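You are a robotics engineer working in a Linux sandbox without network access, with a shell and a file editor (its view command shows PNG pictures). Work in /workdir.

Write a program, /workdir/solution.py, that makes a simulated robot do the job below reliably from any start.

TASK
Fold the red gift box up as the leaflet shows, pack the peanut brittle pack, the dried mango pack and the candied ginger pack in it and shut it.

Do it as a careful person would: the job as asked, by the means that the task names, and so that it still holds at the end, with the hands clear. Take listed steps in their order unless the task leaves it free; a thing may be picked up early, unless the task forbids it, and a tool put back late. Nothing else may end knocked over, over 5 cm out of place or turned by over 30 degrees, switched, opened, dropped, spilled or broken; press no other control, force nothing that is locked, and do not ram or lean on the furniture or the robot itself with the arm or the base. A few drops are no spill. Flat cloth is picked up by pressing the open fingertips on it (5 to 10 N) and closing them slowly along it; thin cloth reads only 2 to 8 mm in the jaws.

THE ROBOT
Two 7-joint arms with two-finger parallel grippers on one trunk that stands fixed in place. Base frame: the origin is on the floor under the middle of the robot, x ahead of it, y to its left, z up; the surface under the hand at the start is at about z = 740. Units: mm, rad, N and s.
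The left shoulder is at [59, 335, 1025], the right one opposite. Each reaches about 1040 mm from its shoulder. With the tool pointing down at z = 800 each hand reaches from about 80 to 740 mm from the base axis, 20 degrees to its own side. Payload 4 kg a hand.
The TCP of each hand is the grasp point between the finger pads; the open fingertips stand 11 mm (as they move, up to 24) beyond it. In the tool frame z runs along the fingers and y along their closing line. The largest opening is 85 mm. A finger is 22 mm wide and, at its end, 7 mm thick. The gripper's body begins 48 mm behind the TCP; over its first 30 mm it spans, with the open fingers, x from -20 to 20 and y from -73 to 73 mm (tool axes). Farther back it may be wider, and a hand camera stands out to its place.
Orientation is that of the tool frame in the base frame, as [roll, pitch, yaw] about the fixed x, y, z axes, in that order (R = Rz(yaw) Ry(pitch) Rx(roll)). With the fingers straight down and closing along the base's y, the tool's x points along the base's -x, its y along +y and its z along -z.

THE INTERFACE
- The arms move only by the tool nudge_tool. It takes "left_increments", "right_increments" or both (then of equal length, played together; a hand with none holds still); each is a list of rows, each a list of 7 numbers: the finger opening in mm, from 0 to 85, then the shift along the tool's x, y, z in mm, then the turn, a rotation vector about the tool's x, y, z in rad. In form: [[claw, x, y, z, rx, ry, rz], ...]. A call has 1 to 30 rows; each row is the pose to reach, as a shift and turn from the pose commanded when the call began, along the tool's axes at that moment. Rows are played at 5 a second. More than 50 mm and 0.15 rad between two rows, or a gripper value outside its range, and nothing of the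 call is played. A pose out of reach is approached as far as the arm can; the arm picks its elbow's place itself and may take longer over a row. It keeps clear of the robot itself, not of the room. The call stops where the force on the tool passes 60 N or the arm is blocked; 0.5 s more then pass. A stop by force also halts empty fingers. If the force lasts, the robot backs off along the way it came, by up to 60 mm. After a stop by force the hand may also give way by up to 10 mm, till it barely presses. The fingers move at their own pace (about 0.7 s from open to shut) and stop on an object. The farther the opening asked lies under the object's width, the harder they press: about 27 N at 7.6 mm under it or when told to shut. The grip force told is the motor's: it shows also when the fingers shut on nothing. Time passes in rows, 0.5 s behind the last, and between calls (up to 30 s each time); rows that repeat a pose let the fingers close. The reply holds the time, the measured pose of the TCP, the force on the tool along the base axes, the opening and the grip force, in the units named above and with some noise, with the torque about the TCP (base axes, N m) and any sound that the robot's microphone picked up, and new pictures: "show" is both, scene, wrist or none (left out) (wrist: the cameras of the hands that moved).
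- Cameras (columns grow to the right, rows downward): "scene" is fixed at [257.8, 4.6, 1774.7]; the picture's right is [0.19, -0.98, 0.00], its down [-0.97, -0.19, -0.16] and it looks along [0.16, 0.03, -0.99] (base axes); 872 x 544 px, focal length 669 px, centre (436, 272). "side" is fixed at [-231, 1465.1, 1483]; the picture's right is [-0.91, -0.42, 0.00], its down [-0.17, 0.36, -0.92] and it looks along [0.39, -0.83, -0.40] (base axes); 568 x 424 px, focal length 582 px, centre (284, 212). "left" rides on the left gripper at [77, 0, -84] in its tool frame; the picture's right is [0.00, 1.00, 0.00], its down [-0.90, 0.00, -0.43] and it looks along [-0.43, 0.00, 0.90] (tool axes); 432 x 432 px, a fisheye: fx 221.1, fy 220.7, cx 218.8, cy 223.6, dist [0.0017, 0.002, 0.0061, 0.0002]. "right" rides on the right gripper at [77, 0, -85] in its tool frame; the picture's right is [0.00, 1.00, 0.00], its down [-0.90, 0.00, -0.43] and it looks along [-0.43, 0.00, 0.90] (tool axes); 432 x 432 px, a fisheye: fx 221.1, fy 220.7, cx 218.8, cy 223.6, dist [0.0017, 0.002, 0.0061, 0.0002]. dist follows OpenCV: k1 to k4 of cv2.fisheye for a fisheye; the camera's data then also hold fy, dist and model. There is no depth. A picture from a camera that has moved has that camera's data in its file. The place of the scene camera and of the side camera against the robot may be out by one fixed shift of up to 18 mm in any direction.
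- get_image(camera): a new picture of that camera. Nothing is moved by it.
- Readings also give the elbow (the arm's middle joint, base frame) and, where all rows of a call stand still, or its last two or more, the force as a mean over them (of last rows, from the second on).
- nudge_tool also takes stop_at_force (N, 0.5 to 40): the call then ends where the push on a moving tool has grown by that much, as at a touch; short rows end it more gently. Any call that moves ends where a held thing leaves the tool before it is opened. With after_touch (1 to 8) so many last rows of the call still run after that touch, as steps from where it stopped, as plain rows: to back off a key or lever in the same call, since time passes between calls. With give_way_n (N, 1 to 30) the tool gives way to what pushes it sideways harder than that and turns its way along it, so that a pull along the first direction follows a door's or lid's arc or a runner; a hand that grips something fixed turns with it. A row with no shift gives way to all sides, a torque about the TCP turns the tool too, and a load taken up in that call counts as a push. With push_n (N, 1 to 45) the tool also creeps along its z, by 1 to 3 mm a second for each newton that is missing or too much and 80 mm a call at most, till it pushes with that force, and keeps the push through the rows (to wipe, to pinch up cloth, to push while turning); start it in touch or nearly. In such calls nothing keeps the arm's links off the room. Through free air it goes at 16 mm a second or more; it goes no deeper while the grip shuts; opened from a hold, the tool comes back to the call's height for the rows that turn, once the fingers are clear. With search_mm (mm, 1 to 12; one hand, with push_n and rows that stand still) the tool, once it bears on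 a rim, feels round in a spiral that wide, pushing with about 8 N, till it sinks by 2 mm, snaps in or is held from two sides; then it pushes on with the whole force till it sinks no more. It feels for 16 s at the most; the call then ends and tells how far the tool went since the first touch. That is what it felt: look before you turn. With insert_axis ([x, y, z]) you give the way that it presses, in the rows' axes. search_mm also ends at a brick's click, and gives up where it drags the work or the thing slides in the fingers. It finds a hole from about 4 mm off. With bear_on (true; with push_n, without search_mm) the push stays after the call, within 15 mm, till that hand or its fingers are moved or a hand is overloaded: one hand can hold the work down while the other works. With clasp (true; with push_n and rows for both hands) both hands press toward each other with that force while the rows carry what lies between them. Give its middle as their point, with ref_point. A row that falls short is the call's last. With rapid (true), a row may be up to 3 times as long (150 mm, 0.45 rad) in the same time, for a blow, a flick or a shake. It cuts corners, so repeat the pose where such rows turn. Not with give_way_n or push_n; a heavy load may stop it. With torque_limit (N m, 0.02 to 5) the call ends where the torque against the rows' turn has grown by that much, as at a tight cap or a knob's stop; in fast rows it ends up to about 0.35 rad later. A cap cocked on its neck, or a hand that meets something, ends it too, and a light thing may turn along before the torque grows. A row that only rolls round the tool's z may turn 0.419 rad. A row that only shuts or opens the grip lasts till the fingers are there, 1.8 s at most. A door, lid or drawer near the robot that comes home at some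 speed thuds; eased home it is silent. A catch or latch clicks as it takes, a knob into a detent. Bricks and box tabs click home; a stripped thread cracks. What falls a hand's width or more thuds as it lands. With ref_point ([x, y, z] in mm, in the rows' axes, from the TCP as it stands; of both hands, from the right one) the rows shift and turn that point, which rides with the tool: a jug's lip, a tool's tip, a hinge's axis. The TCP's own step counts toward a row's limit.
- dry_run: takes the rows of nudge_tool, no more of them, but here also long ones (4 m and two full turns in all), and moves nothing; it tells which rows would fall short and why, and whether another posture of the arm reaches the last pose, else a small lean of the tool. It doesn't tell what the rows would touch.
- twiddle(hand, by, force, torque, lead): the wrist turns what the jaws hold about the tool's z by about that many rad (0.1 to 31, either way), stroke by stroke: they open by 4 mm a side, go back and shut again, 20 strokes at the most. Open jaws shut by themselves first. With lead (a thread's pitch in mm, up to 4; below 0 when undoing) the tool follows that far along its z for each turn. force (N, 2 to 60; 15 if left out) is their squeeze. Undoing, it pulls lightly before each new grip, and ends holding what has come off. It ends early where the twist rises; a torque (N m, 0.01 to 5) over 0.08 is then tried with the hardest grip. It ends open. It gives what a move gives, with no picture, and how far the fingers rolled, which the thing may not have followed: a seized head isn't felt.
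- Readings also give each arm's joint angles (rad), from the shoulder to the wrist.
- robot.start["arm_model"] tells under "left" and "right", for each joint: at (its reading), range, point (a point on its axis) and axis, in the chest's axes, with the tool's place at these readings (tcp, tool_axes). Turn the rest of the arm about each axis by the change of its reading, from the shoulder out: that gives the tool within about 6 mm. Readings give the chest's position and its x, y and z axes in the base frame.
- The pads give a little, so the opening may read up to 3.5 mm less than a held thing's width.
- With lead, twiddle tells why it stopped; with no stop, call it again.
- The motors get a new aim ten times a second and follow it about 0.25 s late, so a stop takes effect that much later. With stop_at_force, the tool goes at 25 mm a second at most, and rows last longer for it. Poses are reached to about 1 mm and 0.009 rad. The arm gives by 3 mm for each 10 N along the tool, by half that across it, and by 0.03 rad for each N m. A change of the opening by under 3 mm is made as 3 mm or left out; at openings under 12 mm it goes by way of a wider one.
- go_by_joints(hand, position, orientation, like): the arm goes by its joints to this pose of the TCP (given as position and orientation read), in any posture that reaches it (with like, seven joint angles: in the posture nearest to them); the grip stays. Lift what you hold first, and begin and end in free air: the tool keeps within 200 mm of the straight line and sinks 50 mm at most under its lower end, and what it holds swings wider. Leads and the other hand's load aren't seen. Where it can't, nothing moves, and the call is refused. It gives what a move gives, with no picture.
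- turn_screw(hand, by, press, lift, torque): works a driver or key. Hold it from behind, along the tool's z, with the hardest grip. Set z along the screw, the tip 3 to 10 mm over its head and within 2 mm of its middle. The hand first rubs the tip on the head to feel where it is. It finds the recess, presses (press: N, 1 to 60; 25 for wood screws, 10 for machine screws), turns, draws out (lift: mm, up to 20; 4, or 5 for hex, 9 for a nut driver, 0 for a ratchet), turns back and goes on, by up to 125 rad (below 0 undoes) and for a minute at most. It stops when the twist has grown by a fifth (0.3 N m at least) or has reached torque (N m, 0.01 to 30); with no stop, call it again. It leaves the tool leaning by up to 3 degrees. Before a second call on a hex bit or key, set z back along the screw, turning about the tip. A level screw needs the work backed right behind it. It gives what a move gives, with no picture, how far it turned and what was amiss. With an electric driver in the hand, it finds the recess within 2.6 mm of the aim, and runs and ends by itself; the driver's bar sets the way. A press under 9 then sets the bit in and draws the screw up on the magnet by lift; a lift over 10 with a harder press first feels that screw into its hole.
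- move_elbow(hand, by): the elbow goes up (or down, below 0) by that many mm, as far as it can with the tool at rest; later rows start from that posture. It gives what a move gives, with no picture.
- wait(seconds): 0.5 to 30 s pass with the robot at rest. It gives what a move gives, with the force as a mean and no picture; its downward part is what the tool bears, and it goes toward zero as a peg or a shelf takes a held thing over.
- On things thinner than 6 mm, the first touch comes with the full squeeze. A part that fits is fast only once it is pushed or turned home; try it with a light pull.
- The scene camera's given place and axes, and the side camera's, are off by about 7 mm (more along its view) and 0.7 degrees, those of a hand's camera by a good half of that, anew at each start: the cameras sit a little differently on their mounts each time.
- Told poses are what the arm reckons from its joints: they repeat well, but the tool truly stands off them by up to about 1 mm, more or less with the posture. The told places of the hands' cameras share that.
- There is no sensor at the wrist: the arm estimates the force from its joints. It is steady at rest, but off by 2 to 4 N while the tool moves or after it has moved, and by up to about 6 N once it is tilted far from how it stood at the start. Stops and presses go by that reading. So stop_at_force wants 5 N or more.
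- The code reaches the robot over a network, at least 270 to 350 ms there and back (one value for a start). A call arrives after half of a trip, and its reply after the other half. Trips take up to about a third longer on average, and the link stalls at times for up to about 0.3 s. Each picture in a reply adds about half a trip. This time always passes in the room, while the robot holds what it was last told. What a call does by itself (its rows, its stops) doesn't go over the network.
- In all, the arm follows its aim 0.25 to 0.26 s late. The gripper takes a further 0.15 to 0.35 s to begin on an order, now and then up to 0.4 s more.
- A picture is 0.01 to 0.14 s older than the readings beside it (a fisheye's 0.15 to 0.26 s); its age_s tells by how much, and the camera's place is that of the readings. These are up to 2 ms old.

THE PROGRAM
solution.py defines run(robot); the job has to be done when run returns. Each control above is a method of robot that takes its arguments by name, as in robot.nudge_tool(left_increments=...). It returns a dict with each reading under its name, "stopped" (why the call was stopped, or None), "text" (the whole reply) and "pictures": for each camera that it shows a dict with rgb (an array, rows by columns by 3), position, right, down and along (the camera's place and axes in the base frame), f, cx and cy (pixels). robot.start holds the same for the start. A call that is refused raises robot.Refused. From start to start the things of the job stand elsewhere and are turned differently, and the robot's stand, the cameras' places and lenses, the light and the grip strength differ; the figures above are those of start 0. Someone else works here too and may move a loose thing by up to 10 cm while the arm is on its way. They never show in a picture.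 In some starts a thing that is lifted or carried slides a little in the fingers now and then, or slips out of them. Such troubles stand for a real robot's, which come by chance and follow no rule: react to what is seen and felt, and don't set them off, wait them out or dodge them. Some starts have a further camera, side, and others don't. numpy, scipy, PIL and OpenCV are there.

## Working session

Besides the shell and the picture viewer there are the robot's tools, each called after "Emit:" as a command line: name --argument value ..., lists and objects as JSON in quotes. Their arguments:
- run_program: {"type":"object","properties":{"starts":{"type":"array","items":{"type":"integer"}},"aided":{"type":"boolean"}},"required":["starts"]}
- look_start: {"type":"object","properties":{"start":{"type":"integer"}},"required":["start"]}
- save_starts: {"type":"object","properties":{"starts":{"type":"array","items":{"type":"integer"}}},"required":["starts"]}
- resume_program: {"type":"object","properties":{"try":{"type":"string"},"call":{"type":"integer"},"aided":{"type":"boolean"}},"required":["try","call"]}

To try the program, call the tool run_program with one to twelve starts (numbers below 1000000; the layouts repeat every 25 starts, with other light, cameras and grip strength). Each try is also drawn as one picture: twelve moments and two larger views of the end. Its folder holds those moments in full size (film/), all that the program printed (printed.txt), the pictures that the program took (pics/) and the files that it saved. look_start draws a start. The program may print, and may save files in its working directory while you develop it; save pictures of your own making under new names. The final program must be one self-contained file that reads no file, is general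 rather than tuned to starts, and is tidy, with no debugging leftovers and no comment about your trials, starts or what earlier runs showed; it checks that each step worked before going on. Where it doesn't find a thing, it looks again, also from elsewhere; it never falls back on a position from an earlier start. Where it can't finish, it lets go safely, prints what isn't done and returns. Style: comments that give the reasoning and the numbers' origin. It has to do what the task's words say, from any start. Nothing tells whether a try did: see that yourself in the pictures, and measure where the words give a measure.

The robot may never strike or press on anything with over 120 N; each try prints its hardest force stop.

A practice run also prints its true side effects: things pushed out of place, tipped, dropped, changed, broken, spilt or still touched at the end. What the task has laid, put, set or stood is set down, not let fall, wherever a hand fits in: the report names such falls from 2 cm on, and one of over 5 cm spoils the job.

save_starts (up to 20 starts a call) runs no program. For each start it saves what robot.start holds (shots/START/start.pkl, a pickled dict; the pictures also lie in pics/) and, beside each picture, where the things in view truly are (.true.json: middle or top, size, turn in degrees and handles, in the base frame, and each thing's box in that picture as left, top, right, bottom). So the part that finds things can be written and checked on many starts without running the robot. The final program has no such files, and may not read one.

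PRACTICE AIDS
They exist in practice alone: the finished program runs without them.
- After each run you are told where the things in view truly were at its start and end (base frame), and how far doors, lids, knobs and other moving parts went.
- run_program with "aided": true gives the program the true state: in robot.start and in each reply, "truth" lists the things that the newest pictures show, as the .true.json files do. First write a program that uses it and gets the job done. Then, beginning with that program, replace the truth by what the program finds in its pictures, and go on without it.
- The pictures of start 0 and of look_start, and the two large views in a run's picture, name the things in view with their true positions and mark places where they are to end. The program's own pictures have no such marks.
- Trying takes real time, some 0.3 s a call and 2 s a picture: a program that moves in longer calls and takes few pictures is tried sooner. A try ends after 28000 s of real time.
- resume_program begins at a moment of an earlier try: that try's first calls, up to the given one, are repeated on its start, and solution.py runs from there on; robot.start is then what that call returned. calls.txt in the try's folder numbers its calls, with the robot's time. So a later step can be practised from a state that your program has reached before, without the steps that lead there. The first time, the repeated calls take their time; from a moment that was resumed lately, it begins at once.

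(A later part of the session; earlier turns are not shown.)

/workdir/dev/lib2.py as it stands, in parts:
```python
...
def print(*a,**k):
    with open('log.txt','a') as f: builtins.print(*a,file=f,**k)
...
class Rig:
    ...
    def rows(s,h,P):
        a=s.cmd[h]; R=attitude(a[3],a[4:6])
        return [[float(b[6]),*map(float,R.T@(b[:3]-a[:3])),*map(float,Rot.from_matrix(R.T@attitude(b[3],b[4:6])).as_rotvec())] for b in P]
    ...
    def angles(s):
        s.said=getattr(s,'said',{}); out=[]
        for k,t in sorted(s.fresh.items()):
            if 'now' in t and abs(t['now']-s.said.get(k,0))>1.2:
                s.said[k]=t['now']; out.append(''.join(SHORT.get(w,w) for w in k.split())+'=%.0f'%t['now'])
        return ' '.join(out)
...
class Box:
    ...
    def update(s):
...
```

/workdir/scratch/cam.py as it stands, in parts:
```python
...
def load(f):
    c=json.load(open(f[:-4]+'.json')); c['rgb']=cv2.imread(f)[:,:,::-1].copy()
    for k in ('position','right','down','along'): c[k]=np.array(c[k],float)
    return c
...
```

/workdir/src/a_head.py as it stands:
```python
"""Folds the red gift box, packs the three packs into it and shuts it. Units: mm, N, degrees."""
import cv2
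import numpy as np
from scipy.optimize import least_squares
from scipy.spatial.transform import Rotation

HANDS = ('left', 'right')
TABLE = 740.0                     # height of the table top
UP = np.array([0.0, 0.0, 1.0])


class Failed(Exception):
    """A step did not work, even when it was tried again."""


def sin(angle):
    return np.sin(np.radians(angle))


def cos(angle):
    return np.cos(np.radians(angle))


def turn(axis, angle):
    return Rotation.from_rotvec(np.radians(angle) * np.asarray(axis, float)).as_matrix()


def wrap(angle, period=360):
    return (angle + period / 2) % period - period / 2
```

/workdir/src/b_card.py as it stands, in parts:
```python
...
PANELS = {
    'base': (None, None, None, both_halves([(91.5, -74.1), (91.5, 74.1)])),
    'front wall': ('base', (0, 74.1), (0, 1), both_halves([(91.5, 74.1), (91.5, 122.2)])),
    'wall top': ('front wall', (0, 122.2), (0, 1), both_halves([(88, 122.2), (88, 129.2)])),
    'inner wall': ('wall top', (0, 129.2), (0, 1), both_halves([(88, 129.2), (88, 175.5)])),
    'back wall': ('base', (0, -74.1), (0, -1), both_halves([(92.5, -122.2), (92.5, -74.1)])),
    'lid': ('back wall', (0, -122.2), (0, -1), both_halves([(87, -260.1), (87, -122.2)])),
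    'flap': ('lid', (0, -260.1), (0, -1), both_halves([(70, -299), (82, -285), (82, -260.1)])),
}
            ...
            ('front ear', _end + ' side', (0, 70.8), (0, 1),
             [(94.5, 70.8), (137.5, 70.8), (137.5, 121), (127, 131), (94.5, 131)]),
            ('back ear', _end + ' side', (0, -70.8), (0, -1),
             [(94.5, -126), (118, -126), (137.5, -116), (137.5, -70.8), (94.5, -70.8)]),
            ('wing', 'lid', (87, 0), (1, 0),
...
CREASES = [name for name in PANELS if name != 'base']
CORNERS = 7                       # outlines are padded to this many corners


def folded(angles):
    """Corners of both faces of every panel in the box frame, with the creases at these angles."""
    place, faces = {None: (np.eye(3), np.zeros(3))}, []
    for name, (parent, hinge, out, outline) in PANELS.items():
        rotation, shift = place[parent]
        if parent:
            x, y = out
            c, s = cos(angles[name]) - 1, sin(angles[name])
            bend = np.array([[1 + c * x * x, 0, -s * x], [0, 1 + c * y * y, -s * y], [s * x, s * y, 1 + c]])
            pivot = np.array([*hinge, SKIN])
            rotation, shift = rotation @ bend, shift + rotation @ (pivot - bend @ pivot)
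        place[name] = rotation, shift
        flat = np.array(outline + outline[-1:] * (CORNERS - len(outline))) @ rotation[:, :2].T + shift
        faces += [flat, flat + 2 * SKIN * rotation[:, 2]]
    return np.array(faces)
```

```bash
cd /workdir; python3 - <<'E'
s=open('src/b_card.py').read()
s=s.replace("""        flat = np.array(outline + outline[-1:] * (CORNERS - len(outline))) @ rotation[:, :2].T + shift
""","""        flat = OUTLINES[name] @ rotation[:, :2].T + shift
""").replace("CORNERS = 7                       # outlines are padded to this many corners\n",
"""# Extra corners along the last edge give every outline seven, so that all fit into one array.
OUTLINES = {name: np.r_[p[3][:-1], np.linspace(p[3][-1], p[3][0], 8 - len(p[3]), endpoint=False)]
            for name, p in PANELS.items()}
""").replace("(parent, hinge, out, outline) in PANELS.items():\n        rotation","(parent, hinge, out, _) in PANELS.items():\n        rotation")
open('src/b_card.py','w').write(s)
E
cat > src/c_vision.py <<'E'

# ---------------------------------------------------------------------------- seeing
class View:
    """A hand camera's picture, sorted into red card and green table."""

    def __init__(self, picture, mount):
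        self.picture, self.mount = picture, mount      # mount: the camera's error, shared by its views
        self.rgb = picture['rgb'].astype(np.float32)
        r, g, b = np.moveaxis(cv2.GaussianBlur(self.rgb, (0, 0), 0.7) + 8, 2, 0)
        # Colour ratios stay the same in shade. The limits on blue shut out pink, orange and blue things.
        warm, blue, lit = np.log(r / g), np.log(b / g), r + g + b > 90
        self.red = lit & (warm > 0.45) & (blue > -0.42) & (blue < 0.13)
        self.green = lit & (warm < -0.08) & (blue < -0.02)
        self.edge = self.rays(self.edge_pixels(r - g))
        self.inside, self.outside = (self.rays(self.samples(mask)) for mask in (self.red, self.green))

    def edge_pixels(self, signal):
        """Where card meets table: halfway between the two colours as they are close by."""
        middle, both = 0, True
        for mask in (self.red, self.green):
            core = cv2.erode(mask.astype(np.float32), np.ones((3, 3)))
            weight = cv2.blur(core, (9, 9))
            middle = middle + cv2.blur(signal * core, (9, 9)) / np.maximum(weight, 1e-3) / 2
            both = both & (weight > 0.1)
        level = np.where(both, signal - middle, np.nan)
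        found = []
        for step, a, b in (((1, 0), level[:, :-1], level[:, 1:]), ((0, 1), level[:-1], level[1:])):
            v, u = np.nonzero(a * b < 0)
            found.append(np.c_[u, v] + np.outer(a[v, u] / (a[v, u] - b[v, u]), step))
        found = np.concatenate(found)
        return found[::len(found) // 400 + 1]

    @staticmethod
    def samples(mask, step=12):
        v, u = np.nonzero(cv2.erode(mask.astype(np.uint8), np.ones((7, 7)))[::step, ::step])
        return np.c_[u, v] * float(step)

    def distort(self, angle):
        return angle * np.polyval([*self.picture['dist'][::-1], 1], angle ** 2)

    def rays(self, pixels):
        p = self.picture
        xy = (pixels - [p['cx'], p['cy']]) / [p['f'], p['fy']]
        radius, table = np.linalg.norm(xy, axis=1) + 1e-9, np.linspace(0, 1.6, 400)
        angle = np.interp(radius, self.distort(table), table)
        return np.c_[xy * (np.sin(angle) / radius)[:, None], np.cos(angle)]

    def to_camera(self, points):
        p = self.picture
        told = (points - p['position']) @ np.array([p['right'], p['down'], p['along']]).T
        return (told - self.mount[:3]) @ turn(self.mount[3:], 1)

    def pixels(self, points):
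        p, c = self.picture, self.to_camera(points)
        radius = np.hypot(c[..., 0], c[..., 1]) + 1e-9
        scale = self.distort(np.arctan2(radius, c[..., 2])) / radius
        return c[..., :2] * scale[..., None] * [p['f'], p['fy']] + [p['cx'], p['cy']]

    def sample(self, image, points):
        """What image (as large as the picture) holds at a grid of points in the room."""
        return cv2.remap(image.astype(np.float32), self.pixels(points).astype(np.float32), None, cv2.INTER_LINEAR)

    def off_outline(self, faces, rays):
        """How many pixels each ray passes outside (+) or inside (-) the outline of these faces."""
        corners = self.to_camera(faces)
        normals = np.cross(corners, np.roll(corners, -1, axis=1))
        normals /= np.linalg.norm(normals, axis=2, keepdims=True) + 1e-9
        normals *= -np.sign((normals[:, :1] * corners.mean(1, keepdims=True)).sum(2, keepdims=True))
        return (normals @ rays.T).max(1).min(0) * self.picture['f']

    def misfit(self, faces):
        """Edges must lie on the outline, red inside it and green outside."""
        off = self.off_outline(faces, np.concatenate([self.edge, self.inside, self.outside]))
        edge, red, green = np.split(off, np.cumsum([len(self.edge), len(self.inside)]))
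        return np.r_[edge, np.maximum(red, 0), np.minimum(green, 0)]


class Box:
    """Where the box stands and how far each crease is bent."""

    def __init__(self, x, y, yaw, mirror=1, angles=None):
        # The blank is symmetric, so one with its lid to the left is taken as the mirror image.
        self.pose, self.mirror = np.array([x, y, yaw], float), mirror
        self.angles = dict(angles or dict.fromkeys(CREASES, 0.0))

    def copy(self):
        return Box(*self.pose, self.mirror, self.angles)

    @property
    def axes(self):
        return turn(UP, self.pose[2]) * [1, self.mirror, 1]

    def to_room(self, points):
        return np.asarray(points, float) @ self.axes.T + [*self.pose[:2], TABLE]

    def from_room(self, points):
        return (np.asarray(points, float) - [*self.pose[:2], TABLE]) @ self.axes

    def misfit(self, views):
        faces = self.to_room(folded(self.angles))
        return np.concatenate([view.misfit(faces) for view in views])

    def cost(self, views):
        """Mean misfit, of which a wholly wrong sample gives 1."""
        return np.minimum(self.misfit(views) ** 2 / 9, 1).mean()

    def fitted(self, views, creases=(), mounts=(), scales=(8, 2, 0.7)):
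        """A copy moved to match the views. The named creases and the given camera mounts are fitted too."""
        box = self.copy()
        first = np.concatenate([self.pose, [self.angles[c] for c in creases], np.zeros(6 * len(mounts))])
        # How far each value may be off beforehand; it only matters for what the views leave open.
        spread = np.concatenate([[5, 5, 3], [8] * len(creases), [1.5, 1.5, 1.5, 0.15, 0.15, 0.15] * len(mounts)])

        def residuals(change, scale):
            values = first + change * spread
            box.pose = values[:3]
            box.angles.update(zip(creases, values[3:]))
            for mount, error in zip(mounts, values[3 + len(creases):].reshape(-1, 6)):
                mount[:] = error
            off = box.misfit(views)
            # Cauchy weights: stray red (the leaflet's drawings) and stray edges count for little.
            return np.r_[np.sign(off) * scale * np.sqrt(np.log1p((off / scale) ** 2)), change - 1]

        first, change = first - spread, np.ones(len(first))      # counting from 1 gives the solver a scale
        for scale in scales:
            change = least_squares(residuals, change, args=(scale,), method='lm', ftol=1e-3, diff_step=1e-3).x
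        residuals(change, 1)
        return box


def on_plane(view, rays, height):
    """Where rays meet a level plane; those that point upward are left out."""
    origin = view.to_camera(np.zeros(3))
    axes = view.to_camera(np.eye(3)) - origin
    eye, directions = -axes @ origin, rays @ axes.T
    directions = directions[directions[:, 2] < -0.2]
    return eye + directions * ((height - eye[2]) / directions[:, 2:])


def search_box(views, guesses):
    """The best fit to be had from these guesses, each laid over the red that the views show."""
    seen = np.concatenate([on_plane(view, view.edge, TABLE) for view in views])
    if len(seen) < 50:
        return None
    tries = []
    for guess in guesses:
        box = guess.copy()
        box.pose[:2] += seen[:, :2].mean(0) - box.to_room(folded(box.angles)).mean((0, 1))[:2]
        tries.append(box.fitted(views, scales=(20, 5)))
    return min(tries, key=lambda box: box.cost(views)).fitted(views)

E
cat > scratch/v2.py <<'E'
import pickle,sys,time
exec(''.join(open('src/'+f).read() for f in ('a_head.py','b_card.py','c_vision.py')))
np.set_printoptions(precision=2,suppress=True,linewidth=160)
def truth_box(T):
    b=T['red gift box']; pts=[((0,0),b['centre'][:2])]
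    for n,p in (('left side',(91.5,0)),('right side',(-91.5,0)),('front wall',(0,74.1)),('back wall',(0,-74.1)),('lid',(0,-122.2)),('lid flap',(0,-260.1)),('wall top',(0,122.2)),('inner wall',(0,129.2))):
        if 'red gift box '+n in T: pts.append((p,T['red gift box '+n]['pivot'][:2]))
    A=np.array([p[0] for p in pts],float); Bq=np.array([p[1] for p in pts],float); a=A-A.mean(0); q=Bq-Bq.mean(0)
    yaw=np.degrees(np.arctan2((a[:,0]*q[:,1]-a[:,1]*q[:,0]).sum(),(a*q).sum()))
    return np.r_[Bq.mean(0)-turn(UP,yaw)[:2,:2]@A.mean(0),wrap(yaw,180)]
if __name__=='__main__':
  res={}
  for s in (1,2,4,5,9,12,13,20):
    D=pickle.load(open(f'runs/031_start{s}/data.pkl','rb'))
    T={t['name']:t for d in D[:9] for t in d['truth']}; tr=truth_box(T)
    M={h:np.zeros(6) for h in HANDS}; t0=time.time()
    V=[View(d['pic'],M[d['cam']]) for d in D[:9] if d['cam']!='scene']
    b=search_box(V[:2],[Box(0,0,y,m) for m in (1,-1) for y in (-60,-20,20,60)]); t1=time.time()
    c=b.fitted(V,mounts=list(M.values())); t2=time.time()
    print(s,b.mirror,b.pose-tr,round(b.cost(V[:2]),3),'->',c.pose-tr,round(c.cost(V),3),M['left'],M['right'],'%.1f %.1f'%(t1-t0,t2-t1))
    res[s]=(c.pose,c.mirror,M,tr)
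  pickle.dump(res,open('scratch/cal.pkl','wb'))
E
OMP_NUM_THREADS=1 python3 scratch/v2.py
```

```text
1 1 [-0.34  4.9  -1.24] 0.114 -> [0.36 0.15 0.05] 0.035 [ 0.97 -0.49 12.08  0.04  0.04  0.22] [ 2.77 -2.67  2.38  0.65  0.05  0.25] 0.7 0.4
2 -1 [-5.18  4.07  0.03] 0.203 -> [ 0.18  0.28 -0.02] 0.04 [ 4.14 -0.7  -2.    0.61 -0.13 -0.02] [ 2.06  1.14 -0.03 -0.19  0.34  0.32] 0.8 0.4
4 -1 [2.11 6.18 0.39] 0.097 -> [0.02 0.61 0.07] 0.04 [ 3.37  2.7  -4.35 -0.16  0.24  0.41] [ 0.2   1.57  5.86 -0.09  0.05  0.2 ] 1.0 0.4
5 1 [ 1.2  -5.32 -0.84] 0.116 -> [ 0.34 -1.03 -0.07] 0.035 [-2.17  2.51 -4.1  -0.31 -0.47 -0.38] [-1.55 -0.13 -6.38  0.26  0.03  0.14] 0.7 0.5
9 1 [ 1.04 -2.57  0.72] 0.092 -> [-1.42 -0.54  0.07] 0.039 [ 4.75  2.34  4.92  0.22 -0.15  0.04] [-1.04  5.57 -6.41 -0.52 -0.08  0.03] 0.7 0.4
12 1 [ 3.06 -2.77 -0.05] 0.092 -> [-0.22 -1.3   0.06] 0.038 [-3.61  0.31  5.42 -0.05  0.13  0.07] [  4.43  -0.64 -10.32  -0.22  -0.01  -0.12] 0.8 0.4
13 -1 [-1.37  3.05  0.95] 0.042 -> [-0.38  1.54  0.28] 0.04 [  2.83   2.64 -10.73   0.16   0.07  -0.05] [ 5.33  1.79 -2.39  0.15  0.03 -0.49] 0.9 0.5
20 1 [1.68 1.8  0.65] 0.079 -> [ 0.88 -1.62 -0.06] 0.036 [ 2.48 -2.55  7.07  0.16  0.03  0.  ] [ 1.61  2.65  4.21  0.03  0.04 -0.26] 0.8 0.4
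```

```bash
cd /workdir; cat > scratch/v3.py <<'E'
exec(open('scratch/v2.py').read().split("if __name__")[0])
res=pickle.load(open('scratch/cal.pkl','rb'))
xs=np.arange(150,-150,-1/3); ys=np.arange(190,-310,-1/3); acc=0; W=0; pts=[]
G=np.stack([*np.meshgrid(xs,ys,indexing='ij'),np.full((len(xs),len(ys)),3.)],-1)
for s,(pose,m,M,tr) in res.items():
    D=pickle.load(open(f'runs/031_start{s}/data.pkl','rb')); b=Box(*pose,m)
    for d in D[3:9]:
        v=View(d['pic'],M[d['cam']]); P=b.to_room(G)
        c=v.to_camera(P); w=(c[...,2]/np.linalg.norm(c,axis=-1)**2)**4*(v.sample(cv2.dilate((v.red|v.green).astype(np.uint8),np.ones((3,3))),P)>0.9)
        acc=acc+v.sample(v.rgb,P)*w[...,None]; W=W+w
im=(acc/np.maximum(W,1e-30)[...,None]).astype(np.uint8)[:,:,::-1].copy()
for n,p in PANELS.items():
    cv2.polylines(im,[np.round([((190-y)*3,(150-x)*3) for x,y in p[3]]).astype(np.int32)],True,(255,255,255),1)
cv2.imwrite('scratch/m.png',im)
E
python3 scratch/v3.py
```

```text
(no output)
```

View /workdir/scratch/m.png

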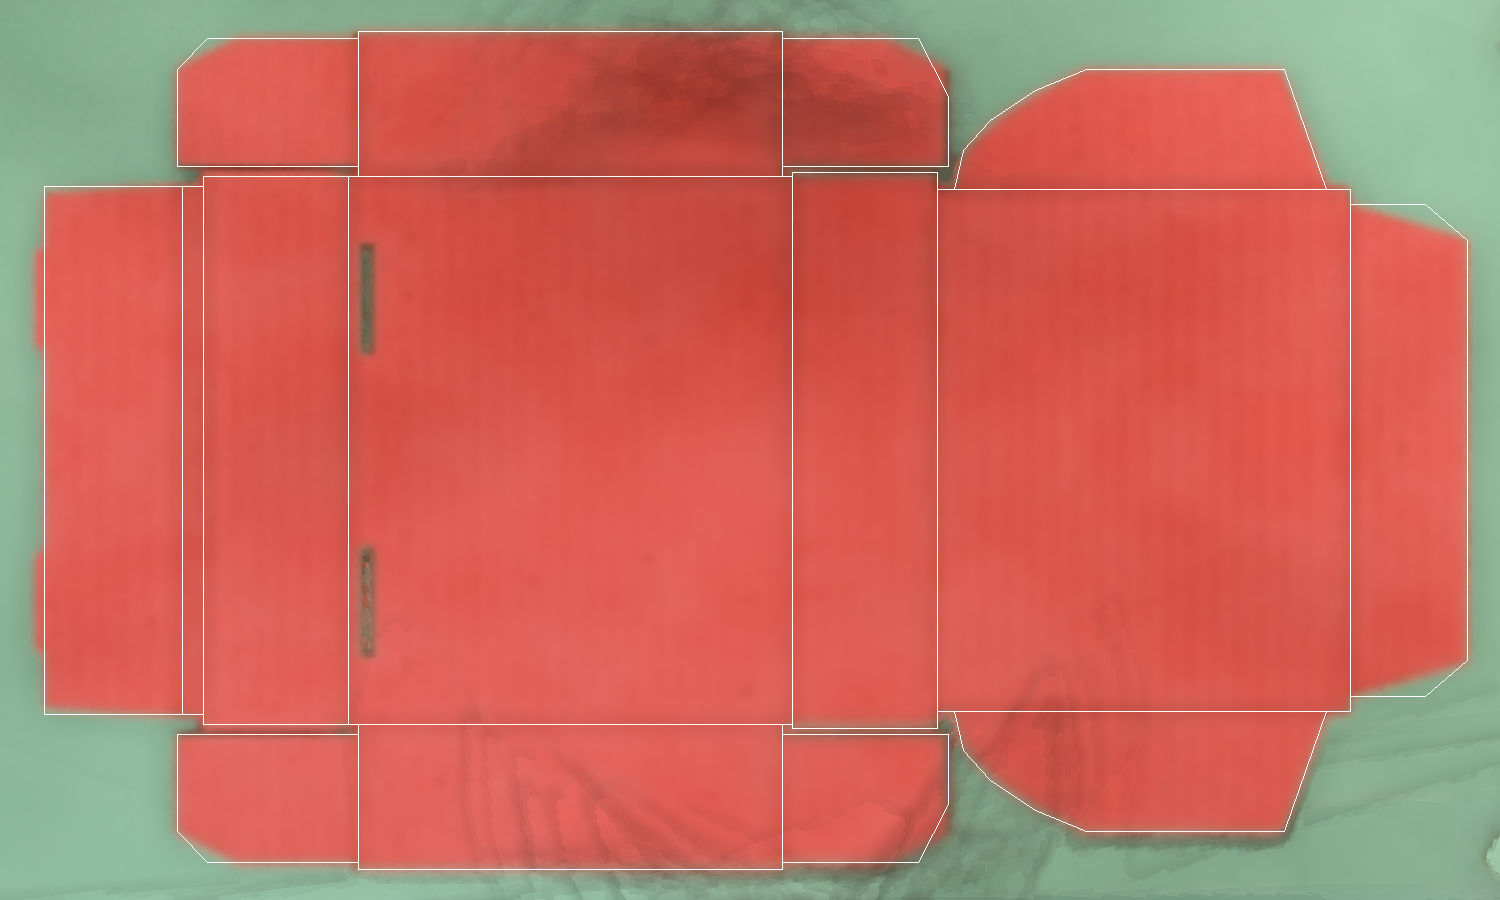

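```bash
cd /workdir; python3 - <<'E'
s=open('src/b_card.py').read()
s=s.replace("[(91.5, 74.1), (91.5, 122.2)]","[(92.5, 74.1), (92.5, 122.2)]").replace("[(88, 122.2), (88, 129.2)]","[(88.5, 122.2), (88.5, 129.2)]").replace("[(88, 129.2), (88, 175.5)]","[(88.5, 129.2), (85.5, 175.5)]")
s=s.replace("[(70, -299), (82, -285), (82, -260.1)]","[(70, -299), (82, -260.1)]").replace("(137.5, 121), (127, 131)","(137.5, 111), (127, 131)").replace("(118, -126), (137.5, -116)","(127, -126), (137.5, -106)").replace("[(87, -260.1), (87, -122.2)]","[(87.5, -260.1), (87.5, -122.2)]")
open('src/b_card.py','w').write(s)
E
OMP_NUM_THREADS=1 python3 scratch/v2.py | cut -c1-90; for r in 021 022 023 024 025 026 027 028 029; do echo $r $(ls runs/${r}_start3/pics/*.png | wc -l); done; cat runs/026_start3/log.txt runs/027_start3/log.txt runs/028_start3/log.txt| cut -c1-140 | grep -v hold
```

```text
1 1 [ 0.72  5.19 -1.41] 0.122 -> [0.39 0.23 0.01] 0.02 [ 0.74 -0.48 12.44  0.05  0.07  0.2
2 -1 [-5.13  3.95  0.02] 0.197 -> [-0.09  0.09 -0.01] 0.023 [ 4.17 -0.98 -1.24  0.55 -0.13
4 -1 [2.19 5.91 0.42] 0.093 -> [-0.11  0.57  0.04] 0.025 [ 3.37  2.64 -4.06 -0.17  0.24  0
5 1 [ 0.98 -5.27 -1.06] 0.11 -> [ 0.43 -1.04 -0.11] 0.02 [-2.43  2.39 -3.73 -0.31 -0.43 -0
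9 1 [ 2.9  -3.3   0.93] 0.161 -> [-1.46 -0.44  0.06] 0.025 [ 4.37  2.12  5.24  0.2  -0.1  
12 1 [ 3.22 -2.62 -0.15] 0.084 -> [-0.3  -1.21  0.09] 0.02 [-3.83  0.17  5.68 -0.06  0.16 
13 -1 [-0.63  3.11  0.78] 0.029 -> [-0.69  1.38  0.25] 0.019 [ 2.37  2.41 -9.59  0.14  0.1
20 1 [1.87 1.72 0.54] 0.062 -> [ 0.71 -1.55 -0.11] 0.017 [ 2.36 -2.61  7.43  0.16  0.05  0
021 45
022 15
023 73
024 60
025 56
026 72
027 17
028 24
029 40
== front_over after call 75 t181
122 c78 e-1,0,1 F1,5,-1 w50 b0,-1,0  fw=85 iw=29 Fbe=79 Ffe=89 Fs=83 Nbe=79 Nfe=89 Ns=83 wt=9
149 c81 e0,1,1 F0,5,0 w50 b0,-1,0  fw=91 iw=42 Ffe=91 Nfe=91 wt=15
179 c84 e0,-1,2 F-1,2,3 w50 b0,-1,0  iw=69 wt=19
209 c87 e0,-2,2 F0,0,3 w42 b0,-1,0  iw=99
234 c90 e0,-3,5 F-2,-3,9 w36 b0,-1,0  fw=89 iw=114 Ffe=90 Fs=84 Nfe=90 wt=22
== front_click after call 90 t197
w13 c93 e0,-3,3 F0,-4,4 w15 b0,-1,0  iw=123 Fs=87 Ns=87 wt=45
w7 c96 e0,0,1 F1,-2,0 w10 b0,-1,0  iw=121 wt=58
over c99 e0,0,0 F2,-1,1 w0 b0,0,0  iw=120 wt=60
down c102 e1,1,6 F1,-2,10 w0 b0,0,0  
down c105 e1,2,14 F-3,-5,21 w0 b0,0,0 tilt1 iw=118 wt=61
down c108 e1,2,22 F-5,-7,32 w0 b0,0,0 tilt1 iw=114 wt=66
open c112 e0,1,0 F0,0,-2 w30 b1,15,0 tilt12 bw=1 fw=86 iw=94 wt=48
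== flap after call 112 t224
   give 0.3 edge -7.7 [ 1.1 -0.3  3.6] [ 2.9 -1.5  7.2]
   give 5.1 edge -10.6 [ 0.6 -5.1  2.7] [ 0.6 -8.4  8. ]
   give 6.4 edge -12.2 [ 0.3 -6.4  2.7] [  0.7 -10.    7.8]
   lifted [-1.5 -6.8 -1.4] [  1.1 -10.9   0.2]
  STOP 123 stopped in row 5 (right hand): the held thing left the tool; the commanded 
flap lift c125 e2,3,2 F2,3,9 w42 b0,-4,0 tilt27 iw=106 L=-15 Lfl=8 wt=74
flap top c127 e8,-7,25 F-2,-12,49 w0 b5,6,1 tilt36 Fbe=80 L=-87 Lfl=1 Ns=88
flap rest c130 e0,0,-1 F1,-1,0 w0 b1,-1,0 tilt28 iw=110 L=-64 wt=70
== wings after call 130 t266
  STOP 132 stopped in row 2 (left hand): the arm was blocked; the commanded pose is no
  STOP 133 stopped in row 3 (left hand): the arm was blocked; the commanded pose is no
  TEXT 135 right hand out of reach, approached as far as the arm can: row 7 (row 7: joint 4, 7 at its end (1 is at the shoulder); short by 2
   joints right [-1.22, 0.63, -1.08, 2.54, 1.4, 0.58, -3.08]
  STOP 135 out of reach
  TEXT 136 right hand out of reach, approached as far as the arm can: row 2 (row 2: joint 4, 7 at its end (1 is at the shoulder); short by 1
   joints right [-1.07, 0.56, -0.83, 2.54, 1.44, 0.41, -3.08]
  STOP 136 out of reach
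   give 0.0 edge -8.0 [0. 0. 0.] [-1.6 -2.2  4.6]
   give -0.4 edge -16.4 [0.4 0.2 2.3] [-4.  -2.3  6.8]
   give 0.4 edge -24.0 [-0.4 -0.1  1.9] [-5.  -2.7  5.3]
   lifted [-1.5 -1.3 -3.4] [-3.5 -5.1 -2.4]
wing lift c142 e2,0,-1 F2,-3,3 w36 b22,-30,13 tilt39 Lfl=6 NLwg=1
wing top c144 e0,1,-2 F-2,-2,1 w0 b29,-38,22 tilt35 
wing rest c147 e2,1,-1 F3,-1,1 w0 b21,-38,19 tilt34 
  TEXT 149 left hand out of reach, approached as far as the arm can: row 10 (row 10: joint 4 at its end (1 is at the shoulder); short by 40.
   joints left [0.96, 1.38, -0.17, 0.03, -0.19, 1.46, -0.7]
  STOP 149 out of reach
   give 0.2 edge -7.8 [0.2 0.6 0. ] [ 3.4 -0.9  0.8]
   give 0.3 edge -15.4 [ 0.3  0.1 -0.2] [3.6 0.3 1.2]
   give 0.3 edge -23.2 [ 0.3  0.2 -0.2] [ 5.1 -0.7  1.1]
   lifted [ 0.8 -0.1 -0.7] [ 6.8 -1.9 -1.1]
wing lift c160 e1,0,0 F2,-1,0 w36 b-1,2,-2 tilt27 iw=119 L=-86 Lfl=1 wt=61
wing top c162 e0,0,0 F3,0,1 w0 b-1,2,-3 tilt27 
wing rest c165 e0,0,0 F2,-1,-1 w0 b0,2,-2 tilt27 
== lid_lift after call 166 t347
pinch c173 e1,1,0 F1,0,0 w0 b0,0,0 tilt30 wt=62
45 c176 e0,0,0 F1,-1,0 w0 b0,0,0 tilt30 iw=117
88 c179 e-1,-1,0 F2,-1,1 w0 b0,0,0 tilt30 
22 c183 e0,1,-1 F2,0,1 w0 b1,0,0 tilt30 
lid rest c186 e1,0,-1 F2,-1,0 w50 b1,0,0 tilt30 
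== lid_over after call 186 t378
43 c192 e0,0,-1 F2,-2,0 w0 b-60,11,-1 tilt28 
79 c195 e0,0,-1 F2,-1,1 w0 b-60,11,-1 tilt28 
114 c198 e0,1,0 F2,-2,1 w0 b-60,11,-1 tilt28 
lid42 c201 e0,0,0 F1,-1,3 w0 b-60,12,-1 tilt28 Fbe=131
lid55 c204 e0,0,0 F1,-2,2 w0 b-59,12,-1 tilt28 Fbe=151
lid67 c207 e0,1,0 F2,-2,2 w0 b-59,12,-1 tilt28 Fbe=158
lid76 c210 e0,0,0 F2,-2,2 w0 b-59,12,-1 tilt28 
lid84 c213 e0,0,1 F2,-2,5 w0 b-60,12,-1 tilt27 Fbe=161
shut c216 e-1,0,3 F0,-1,11 w0 b-61,16,0 tilt25 
hard c219 e-3,3,3 F-2,1,12 w0 b-63,16,0 tilt24 
released c222 e0,0,1 F2,-2,1 w0 b-59,12,-1 tilt28 Fbe=142
free c225 e-3,0,2 F-5,-2,8 w0 b-51,77,3 tilt6 bw=-4 fw=88 iw=102 Fbe=85 L=-71 wt=50
== end after call 225 t418
== front_click after call 90 t198
w13 c93 e0,-3,2 F0,-4,5 w15 b0,-1,0  fw=90 iw=123 Fbe=79 Ffe=90 Fs=87 Nbe=79 Nfe=90 Ns=87 wt=45
down c97 e1,1,8 F0,-2,13 w0 b0,1,0 tilt1 iw=120 wt=51
down c100 e1,2,16 F-2,-5,24 w0 b0,1,0 tilt1 iw=118 wt=53
w4 c103 e0,1,0 F2,2,-2 w9 b0,1,0 tilt1 iw=120 wt=60
down c106 e1,2,23 F-5,-9,34 w0 b0,1,0 tilt1 
  TEXT 107 heard: click, click
w13 c109 e-1,0,0 F0,2,-2 w14 b0,1,-1 tilt1 bw=-1 iw=96 Fs=89 Ns=89 wt=83
w4 c112 e0,1,0 F-1,4,-1 w10 b0,1,-1  wt=84
open c116 e1,-1,0 F1,0,-2 w20 b2,-1,0  bw=-0 wt=82
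== end after call 116 t231
== end after call 116 t232
== flap after call 117 t234
   give 6.7 edge -1.3 [ 0.3 -6.7  2.4] [  1.4 -11.5   7.5]
   lifted [ 0.4 -9.4  2.2] [  1.3 -14.4   7.5]
flap lift c127 e0,0,1 F2,0,1 w36 b0,0,0  Lfl=17
flap top c129 e0,1,5 F1,-1,10 w0 b0,1,0  Lfl=172 wt=82
flap rest c132 e0,0,0 F3,-1,0 w0 b0,1,0  Lfl=102
== wings after call 132 t270
   give 6.2 edge -1.8 [-6.2  0.7  2.2] [-11.2  -1.1   9.8]
   lifted [-10.   -0.1  -1. ] [-12.9  -1.8   6. ]
wing lift c141 e0,0,-1 F1,-2,2 w36 b0,0,0  NLwg=15
wing top c143 e0,1,1 F0,0,5 w0 b1,0,0  NLwg=166
wing rest c146 e0,0,0 F1,-1,0 w0 b1,0,0  NLwg=96
   give 6.7 edge -1.3 [ 6.7 -0.6  2.2] [13.2 -1.1  1. ]
   lifted [ 7.2 -0.7  4.5] [13.1 -1.   4.8]
wing lift c156 e0,0,0 F3,0,1 w36 b0,0,0  FLwg=21
wing top c158 e1,-1,2 F3,-4,5 w0 b0,0,0  FLwg=164
wing rest c161 e0,0,0 F2,0,-1 w0 b0,0,0  FLwg=95
== lid_lift after call 162 t335
pinch c169 e0,0,0 F1,0,0 w3 b0,0,0  
45 c172 e0,0,0 F2,-4,0 w3 b0,1,0 tilt4 L=37 Lfl=52
88 c175 e-1,-2,-1 F3,-2,1 w3 b0,3,0 tilt15 bw=11 L=88 Lfl=-2
22 c179 e0,0,0 F1,-3,2 w3 b0,1,0 tilt7 L=27 Lfl=81 Nfe=90
lid rest c182 e0,0,0 F2,-1,0 w50 b0,3,0 tilt14 L=34 Lfl=44
== end after call 182 t366
```

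```bash
cd /workdir; cat > scratch/v4.py <<'E'
exec(open('scratch/v2.py').read().split("if __name__")[0])
res=pickle.load(open('scratch/cal.pkl','rb'))
us=np.arange(-65,65,.5); vs=np.arange(-32,32,.5); rows=[]; acc=[0,0,0]
for s,(pose,m,M,tr) in res.items():
    D=pickle.load(open(f'runs/031_start{s}/data.pkl','rb')); row=[]
    for k,i in enumerate((10,14,18)):
        d=D[i]; t=[t for t in d['truth'] if t['name']==d['tag']][0]; v=View(d['pic'],M['right'])
        U,V=np.meshgrid(us,vs); P=np.stack([U,V,0*U+10],-1)@turn(UP,t['yaw']).T+t['centre']
        im=v.sample(v.rgb,P); row.append(im); acc[k]=acc[k]+im/len(res)
    rows.append(np.hstack(row))
rows.append(np.hstack(acc))
A=np.hstack([np.vstack(rows[:5]),np.vstack(rows[5:]+[rows[0]*0])]).astype(np.uint8)[:,:,::-1]
cv2.imwrite('scratch/m.png',A)
a=(acc[0]+acc[1]+acc[2])/3
print('across G',a[:,85:175,1].mean(1)[14:116:2].round().astype(int).tolist()); print('along B',a[50:78,:,2].mean(0)[20:244:4].round().astype(int).tolist()); print('stripe G',a[[35,36,92,93],:,1].mean(0)[20:244:4].round().astype(int).tolist())
E
python3 scratch/v4.py
```

```text
across G [134, 133, 132, 139, 172, 204, 193, 155, 145, 176, 215, 231, 234, 232, 231, 231, 231, 231, 231, 232, 234, 235, 235, 231, 221, 212, 204, 201, 202, 203, 207, 216, 222, 225, 231, 235, 237, 237, 237, 235, 222, 192, 167, 175, 204, 205, 175, 152, 147, 149, 151]
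along B [110, 118, 135, 145, 139, 131, 129, 132, 132, 126, 128, 133, 136, 148, 195, 219, 205, 198, 203, 209, 205, 206, 210, 215, 205, 209, 212, 210, 213, 218, 213, 211, 211, 211, 205, 206, 210, 208, 209, 218, 223, 198, 150, 152, 154, 144, 136, 130, 130, 135, 141, 152, 153, 132, 105, 101]
stripe G [156, 170, 188, 196, 195, 184, 179, 180, 185, 183, 181, 181, 180, 186, 216, 229, 229, 230, 231, 231, 231, 232, 232, 232, 232, 231, 231, 231, 231, 231, 229, 230, 232, 231, 231, 231, 230, 230, 229, 228, 227, 218, 194, 188, 183, 187, 194, 198, 197, 192, 195, 197, 200, 185, 154, 144]
```

View /workdir/scratch/m.png

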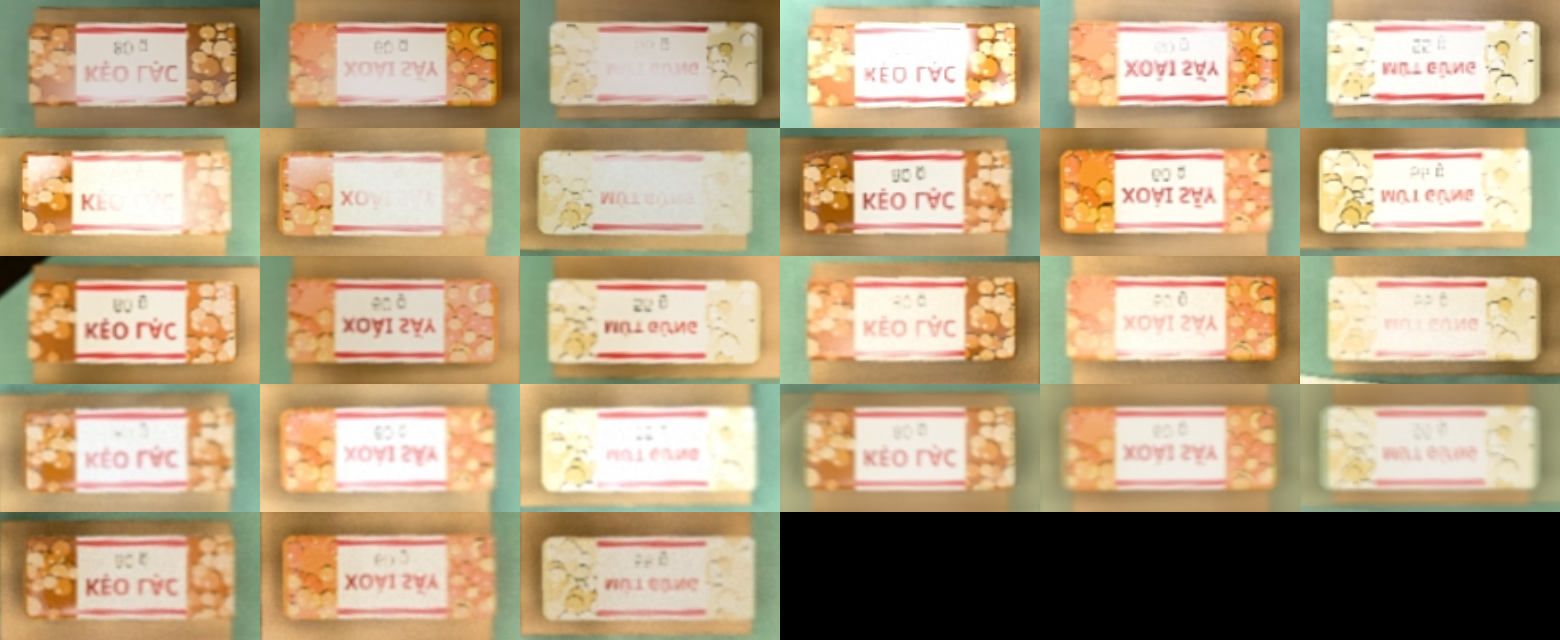

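```bash
cd /workdir; cat > src/d_packs.py <<'E'

def grid(xs, ys, z):
    return np.stack([*np.meshgrid(xs, ys, indexing='ij'), np.full((len(xs), len(ys)), z)], -1)


class TableMap:
    """How far each spot of the table is from its edges and from the things that stand on it."""
    CELL, XS, YS = 3, np.arange(100, 900, 3), np.arange(-700, 900, 3)

    def __init__(self, views, blank):
        cells = grid(self.XS, self.YS, TABLE)
        green = np.any([view.sample(view.green, cells) > 0.5 for view in views], axis=0).astype(np.uint8)
        under = np.zeros_like(green)
        for face in blank.to_room(folded(blank.angles)):
            cv2.fillConvexPoly(under, self.index(face)[:, ::-1].copy(), 1)
        under = cv2.dilate(under, np.ones((5, 5)))
        _, parts = cv2.connectedComponents(cv2.morphologyEx(green | under, cv2.MORPH_OPEN, np.ones((5, 5))))
        free = parts == parts[tuple(self.index(blank.pose))]
        # The blank may overhang the near edge, so that edge is continued straight from where it shows.
        first = free.argmax(0)
        shows = free.any(0) & (under[first, np.arange(len(first))] == 0)
        line = least_squares(lambda p: np.polyval(p, self.YS[shows]) - self.XS[first[shows]],
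                             [0, np.median(self.XS[first[shows]])], loss='cauchy', f_scale=3).x
        self.yaw = -np.degrees(np.arctan(line[0]))
        free &= cells[..., 0] > np.polyval(line, cells[..., 1]) - self.CELL / 2
        free = cv2.morphologyEx(free.astype(np.uint8), cv2.MORPH_CLOSE, np.ones((3, 3)))
        inward, outward = (cv2.distanceTransform(m, cv2.DIST_L2, 5) for m in (free, 1 - free))
        self.room = (inward - outward) * self.CELL

    def index(self, points):
        cell = np.round((points[..., :2] - [self.XS[0], self.YS[0]]) / self.CELL).astype(np.int32)
        return np.clip(cell, 0, [len(self.XS) - 1, len(self.YS) - 1]).astype(np.int32)

    def clearance(self, points):
        cell = self.index(points)
        return self.room[cell[..., 0], cell[..., 1]]


class Pack:
    """A pack, known by its white label. top: the middle of its top face; axes: length, width, up."""
    LENGTH, WIDTH, HEIGHT = 105, 42, 20
    FACE = grid(np.arange(-58, 58.1, 2), np.arange(-26, 26.1, 1), 0)

    def __init__(self, top, yaw, tilt=(0, 0)):
        self.top, self.yaw, self.tilt = np.array(top, float), yaw, np.array(tilt, float)
        self.score, self.paleness = 0, 0

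    @property
    def axes(self):
        return turn(UP, self.yaw) @ turn([*self.tilt, 0], 1)

    @staticmethod
    def pattern(points):
        """Brightness of a pack in blue: a label 55 long with a stripe along each edge, and darker ends."""
        def within(values, half):
            return np.clip((half - np.abs(values)) / 2.5 + 0.5, 0, 1)
        along, across = points[..., 0], points[..., 1]
        label = within(along, 27.5) * (1 - 0.7 * within(np.abs(across) - 17.3, 1.6))
        return within(across, 21) * (0.35 * within(along, 52.5) + 0.65 * label)

    def misfit(self, views):
        def standard(image):
            return (image - image.mean()).ravel() / (image.std() + 1e-6) / np.sqrt(image.size)
        points, wanted = self.FACE @ self.axes.T + self.top, standard(self.pattern(self.FACE))
        return np.concatenate([standard(view.sample(view.rgb[..., 2], points)) - wanted for view in views])

    def fitted(self, views):
        """A copy that matches the views best, with its score: the correlation, 0 if the colours are wrong."""
        def moved(change):
            change = change - 10                      # counting from 10 gives the solver a scale
            return Pack(self.top + change[:3], self.yaw + change[3], self.tilt + change[4:])

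        def residuals(change):
            # Most packs lie flat, so a tilt has to be borne out by the pictures.
            return np.r_[moved(change).misfit(views), 0.01 * moved(change).tilt]

        pack = moved(least_squares(residuals, np.full(6, 10.0), diff_step=0.04, ftol=1e-3, max_nfev=25).x)
        colours = views[-1].sample(views[-1].rgb + 8, pack.FACE @ pack.axes.T + pack.top)[:, 12:-12]
        label, *ends = (np.log(part.mean((0, 1))) for part in (colours[18:-18], colours[5:14], colours[-14:-5]))
        # The label is about neutral. Both ends are yellower than it, but not as red as the card.
        tints = [end - label for end in ends]
        if np.ptp(label) < 0.45 and all(t[0] - t[2] > 0.04 and t[0] - t[1] < 0.55 and t[0] > -0.5 for t in tints):
            pack.score = 1 - (pack.misfit(views) ** 2).sum() / 2 / len(views)
        pack.paleness = np.mean(tints, axis=0)[1]
        return pack


def find_packs(views):
    """All packs that the last view shows; the other views serve to tell how high they lie."""
    view, cell = views[-1], 2.0
    below = on_plane(view, np.array([[0, -0.2, 0.98]]), TABLE)[0]
    span = min(1.3 * (view.picture['position'][2] - TABLE), 360)
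    cells = grid(*(np.arange(c - span, c + span, cell) for c in below[:2]), TABLE + 26)
    plan = view.sample(view.rgb[..., 2], cells)
    patch = grid(*[np.arange(-56, 57, cell)] * 2, 0)
    yaws, scores = np.arange(-90, 90, 7.5), []
    for yaw in yaws:
        points = patch @ turn(UP, yaw)
        mask = ((np.abs(points[..., 0]) < 50) & (np.abs(points[..., 1]) < 28)).astype(np.float32)
        wanted = Pack.pattern(points).astype(np.float32)
        wanted = mask * (wanted - wanted[mask > 0].mean())
        mean, square, product = (cv2.filter2D(image, -1, kernel / mask.sum()) for image, kernel in
                                 ((plan, mask), (plan ** 2, mask), (plan, wanted / wanted[mask > 0].std())))
        scores.append(product / np.sqrt(np.maximum(square - mean ** 2, 0) + 100))     # 100: ignore plain areas
    best, which, packs = np.max(scores, axis=0), np.argmax(scores, axis=0), []
    for _ in range(10):
        at = np.unravel_index(best.argmax(), best.shape)
        if best[at] < 0.4:
            break
        best[np.linalg.norm(cells - cells[at], axis=2) < 30] = 0
        # Along the line of sight the pack may lie on the table, on the board or on another pack.
        sight = cells[at] - view.picture['position']
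        guesses = [Pack(cells[at] + sight * rise / sight[2], yaws[which[at]]) for rise in range(-6, 37, 6)]
        pack = min(guesses, key=lambda guess: (guess.misfit(views) ** 2).sum()).fitted(views)
        if pack.score > 0.55 and 10 < pack.top[2] - TABLE < 90:
            packs.append(pack)
    packs.sort(key=lambda pack: -pack.score)
    return [p for k, p in enumerate(packs) if all(np.linalg.norm(p.top - q.top) > 18 for q in packs[:k])]

E
cat > scratch/v5.py <<'E'
exec(open('scratch/v2.py').read().split("if __name__")[0]); exec(open('src/d_packs.py').read())
res=pickle.load(open('scratch/cal.pkl','rb')); ims=[]
np.set_printoptions(precision=1)
for s,(pose,m,M,tr) in res.items():
    D=pickle.load(open(f'runs/031_start{s}/data.pkl','rb'))
    V=[View(d['pic'],M[d['cam']]) if d['cam']!='scene' else None for d in D]
    t0=time.time(); T=TableMap([v for v in V[:9] if v],Box(*pose,m)); ims.append(np.clip(T.room[::-1,::-1]*3+60*(T.room[::-1,::-1]>0),0,255).astype(np.uint8))
    P=[t for t in D[9]['truth'] if 'pack' in t['name']]; print(s,'yaw %.1f %.1fs'%(T.yaw,time.time()-t0))
    for ids in ((1,),(9,),(1,9),(9,10)):
        t0=time.time(); F=find_packs([V[i] for i in ids]); out=''
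        for p in F:
            t=min(P,key=lambda t:np.linalg.norm(p.top-t['centre'])); e=(p.top-t['centre']-[0,0,10])@turn(UP,t['yaw'])
            out+=' |%s %.2f p%.2f e%d,%d,%d y%d t%d'%(t['name'][:1],p.score,p.paleness,*e.round(),round(wrap(p.yaw-t['yaw'],180)),np.hypot(*p.tilt))
        print('  ',ids,'%.1fs'%(time.time()-t0),out)
cv2.imwrite('scratch/m.png',np.vstack([np.hstack(ims[i:i+2]) for i in (0,2,4,6)]))
E
OMP_NUM_THREADS=1 python3 scratch/v5.py
```

```text
1 yaw 0.3 0.1s
   (1,) 1.0s  |d 0.91 p-0.28 e1,-1,-4 y0 t0 |p 0.85 p-0.29 e2,-2,-5 y0 t0 |c 0.77 p-0.01 e5,-1,24 y2 t15
   (9,) 0.9s  |d 0.84 p-0.23 e0,0,-1 y1 t1 |p 0.83 p-0.28 e2,-1,-1 y1 t4 |c 0.79 p-0.01 e4,-5,7 y2 t4 |c 0.65 p-0.11 e-74,120,3 y8 t10 |p 0.63 p-0.73 e283,-68,2 y41 t2 |c 0.60 p-0.24 e-379,99,1 y-14 t0
   (1, 9) 1.2s  |d 0.87 p-0.23 e0,-1,0 y1 t1 |p 0.84 p-0.28 e2,-1,-1 y0 t1 |c 0.79 p-0.01 e2,-1,0 y1 t2
   (9, 10) 0.8s  |d 0.85 p-0.33 e2,-2,5 y0 t2 |p 0.83 p-0.34 e2,0,3 y1 t3 |c 0.76 p-0.04 e3,-5,5 y2 t2
2 yaw 0.2 0.1s
   (1,) 0.9s  |d 0.94 p-0.19 e-1,-1,-3 y1 t1 |p 0.85 p-0.23 e-2,2,1 y1 t1 |c 0.81 p-0.02 e-3,6,27 y1 t9 |c 0.76 p-0.12 e15,5,18 y1 t6
   (9,) 0.9s  |d 0.91 p-0.17 e-1,0,-2 y1 t1 |p 0.84 p-0.22 e-1,1,0 y1 t0
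   (1, 9) 1.2s  |d 0.92 p-0.17 e-1,0,-1 y1 t1 |p 0.85 p-0.22 e-1,1,0 y1 t0
   (9, 10) 0.7s  |d 0.86 p-0.24 e-1,1,0 y1 t0 |p 0.83 p-0.24 e-1,1,0 y1 t0 |c 0.71 p0.00 e-1,1,0 y0 t1
4 yaw 0.5 0.1s
   (1,) 0.9s  |d 0.92 p-0.21 e0,1,-1 y1 t3 |p 0.85 p-0.25 e0,2,-1 y1 t3 |c 0.81 p-0.01 e9,4,22 y0 t10
   (9,) 1.0s  |d 0.86 p-0.13 e1,1,2 y1 t4 |p 0.82 p-0.19 e1,4,4 y2 t4 |c 0.74 p-0.00 e6,0,8 y2 t12
   (1, 9) 1.1s  |d 0.88 p-0.13 e0,1,0 y1 t3 |p 0.83 p-0.19 e1,3,2 y1 t3
   (9, 10) 1.0s  |d 0.85 p-0.32 e0,1,-1 y0 t1 |p 0.79 p-0.27 e0,1,0 y0 t2 |c 0.72 p-0.01 e3,1,0 y2 t4
5 yaw -2.3 0.1s
   (1,) 0.9s  |d 0.93 p-0.16 e0,1,-1 y-1 t0 |p 0.87 p-0.20 e1,1,2 y0 t1 |c 0.78 p0.01 e0,-4,26 y-1 t8
   (9,) 0.9s  |d 0.94 p-0.20 e0,1,0 y-1 t3 |p 0.84 p-0.21 e0,1,0 y-1 t2 |c 0.82 p-0.04 e-2,-3,21 y-1 t13 |c 0.74 p-0.11 e-21,-9,57 y0 t26
   (1, 9) 1.2s  |d 0.94 p-0.20 e0,1,-1 y-1 t3 |p 0.85 p-0.21 e0,1,-1 y0 t1 |c 0.80 p-0.06 e-2,-4,23 y-2 t13
   (9, 10) 0.9s  |d 0.90 p-0.21 e-1,1,1 y0 t3 |p 0.84 p-0.27 e0,1,1 y0 t1 |c 0.76 p0.00 e0,0,2 y-1 t1
9 yaw -0.3 0.1s
   (1,) 0.8s  |d 0.90 p-0.15 e1,0,2 y0 t1 |p 0.89 p-0.20 e0,0,3 y-1 t2 |c 0.80 p-0.05 e-6,-11,40 y-1 t13 |c 0.74 p-0.11 e14,-3,13 y-2 t7
   (9,) 0.9s  |d 0.93 p-0.21 e1,0,-2 y0 t2 |p 0.85 p-0.24 e1,0,-3 y-1 t0 |c 0.82 p-0.03 e-3,-2,12 y1 t10 |c 0.74 p-0.12 e-21,-10,41 y-4 t21 |p 0.67 p-0.34 e-213,-205,1 y-52 t16 |p 0.64 p-0.21 e-257,-112,-13 y-69 t5
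   (1, 9) 1.5s  |d 0.91 p-0.21 e2,0,-2 y0 t1 |p 0.87 p-0.24 e1,0,-2 y-1 t0 |c 0.80 p-0.03 e-3,-4,18 y1 t11 |c 0.72 p-0.13 e-17,-14,55 y-6 t23
   (9, 10) 0.9s  |d 0.86 p-0.21 e0,0,1 y1 t2 |p 0.82 p-0.31 e0,1,1 y-1 t3 |c 0.75 p-0.01 e-1,0,2 y1 t2
12 yaw 0.0 0.1s
   (1,) 1.0s  |d 0.88 p-0.15 e0,-1,-1 y0 t2 |p 0.86 p-0.18 e1,0,-2 y0 t2 |c 0.78 p-0.01 e6,-2,25 y2 t12 |c 0.59 p-0.29 e365,114,-17 y68 t6
   (9,) 0.9s  |d 0.89 p-0.24 e-1,-1,-1 y-1 t5 |p 0.79 p-0.14 e-8,1,3 y-1 t1 |c 0.75 p-0.03 e4,-11,23 y0 t7 |c 0.70 p-0.07 e-186,10,-4 y50 t7
   (1, 9) 1.2s  |d 0.88 p-0.24 e0,-1,-1 y0 t4 |c 0.77 p0.01 e1,-1,1 y1 t4
   (9, 10) 0.9s  |d 0.85 p-0.17 e2,-1,3 y-1 t3 |p 0.78 p-0.16 e2,0,3 y-1 t3
13 yaw 0.6 0.1s
   (1,) 0.9s  |d 0.89 p-0.21 e-3,-4,7 y1 t1 |p 0.87 p-0.18 e-2,-2,3 y0 t1 |c 0.78 p-0.00 e-4,-7,8 y0 t1 |p 0.63 p-0.66 e-298,-186,-16 y66 t5
   (9,) 1.0s  |d 0.90 p-0.26 e0,0,-1 y-1 t3 |c 0.84 p-0.06 e-3,-3,15 y-1 t10 |p 0.82 p-0.28 e-1,-1,-3 y0 t2 |c 0.75 p-0.17 e-22,-9,51 y-1 t25 |p 0.63 p-0.11 e232,-59,-1 y68 t21
   (1, 9) 1.4s  |d 0.89 p-0.27 e-1,0,-1 y0 t1 |p 0.84 p-0.28 e-2,-1,-1 y-1 t1 |c 0.80 p-0.03 e-3,-1,1 y0 t1 |p 0.60 p-0.10 e226,-60,-2 y74 t8
   (9, 10) 0.8s  |d 0.89 p-0.25 e-1,0,0 y0 t2 |p 0.80 p-0.35 e-2,0,1 y-1 t2 |c 0.78 p-0.01 e-3,-1,1 y-2 t1
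20 yaw 0.2 0.1s
   (1,) 1.1s  |d 0.92 p-0.23 e0,-2,1 y0 t1 |p 0.90 p-0.11 e-1,-1,0 y0 t1 |c 0.80 p0.01 e3,-16,19 y-1 t4 |d 0.71 p-0.11 e-1,34,57 y-3 t8
   (9,) 1.0s  |d 0.89 p-0.19 e0,-1,-1 y1 t1 |p 0.88 p-0.22 e-1,-1,-1 y0 t0 |c 0.77 p-0.00 e3,-11,16 y3 t5 |c 0.59 p-0.14 e-342,124,7 y-30 t3
   (1, 9) 1.1s  |d 0.91 p-0.19 e0,-1,-1 y0 t0 |p 0.89 p-0.22 e-1,-1,-1 y0 t0 |c 0.77 p0.02 e2,-7,8 y2 t1
   (9, 10) 0.7s  |d 0.89 p-0.32 e0,-1,0 y0 t0 |p 0.86 p-0.28 e-1,-1,-1 y0 t2 |c 0.73 p-0.01 e1,-6,5 y0 t1<string>:79: RuntimeWarning: divide by zero encountered in log
```

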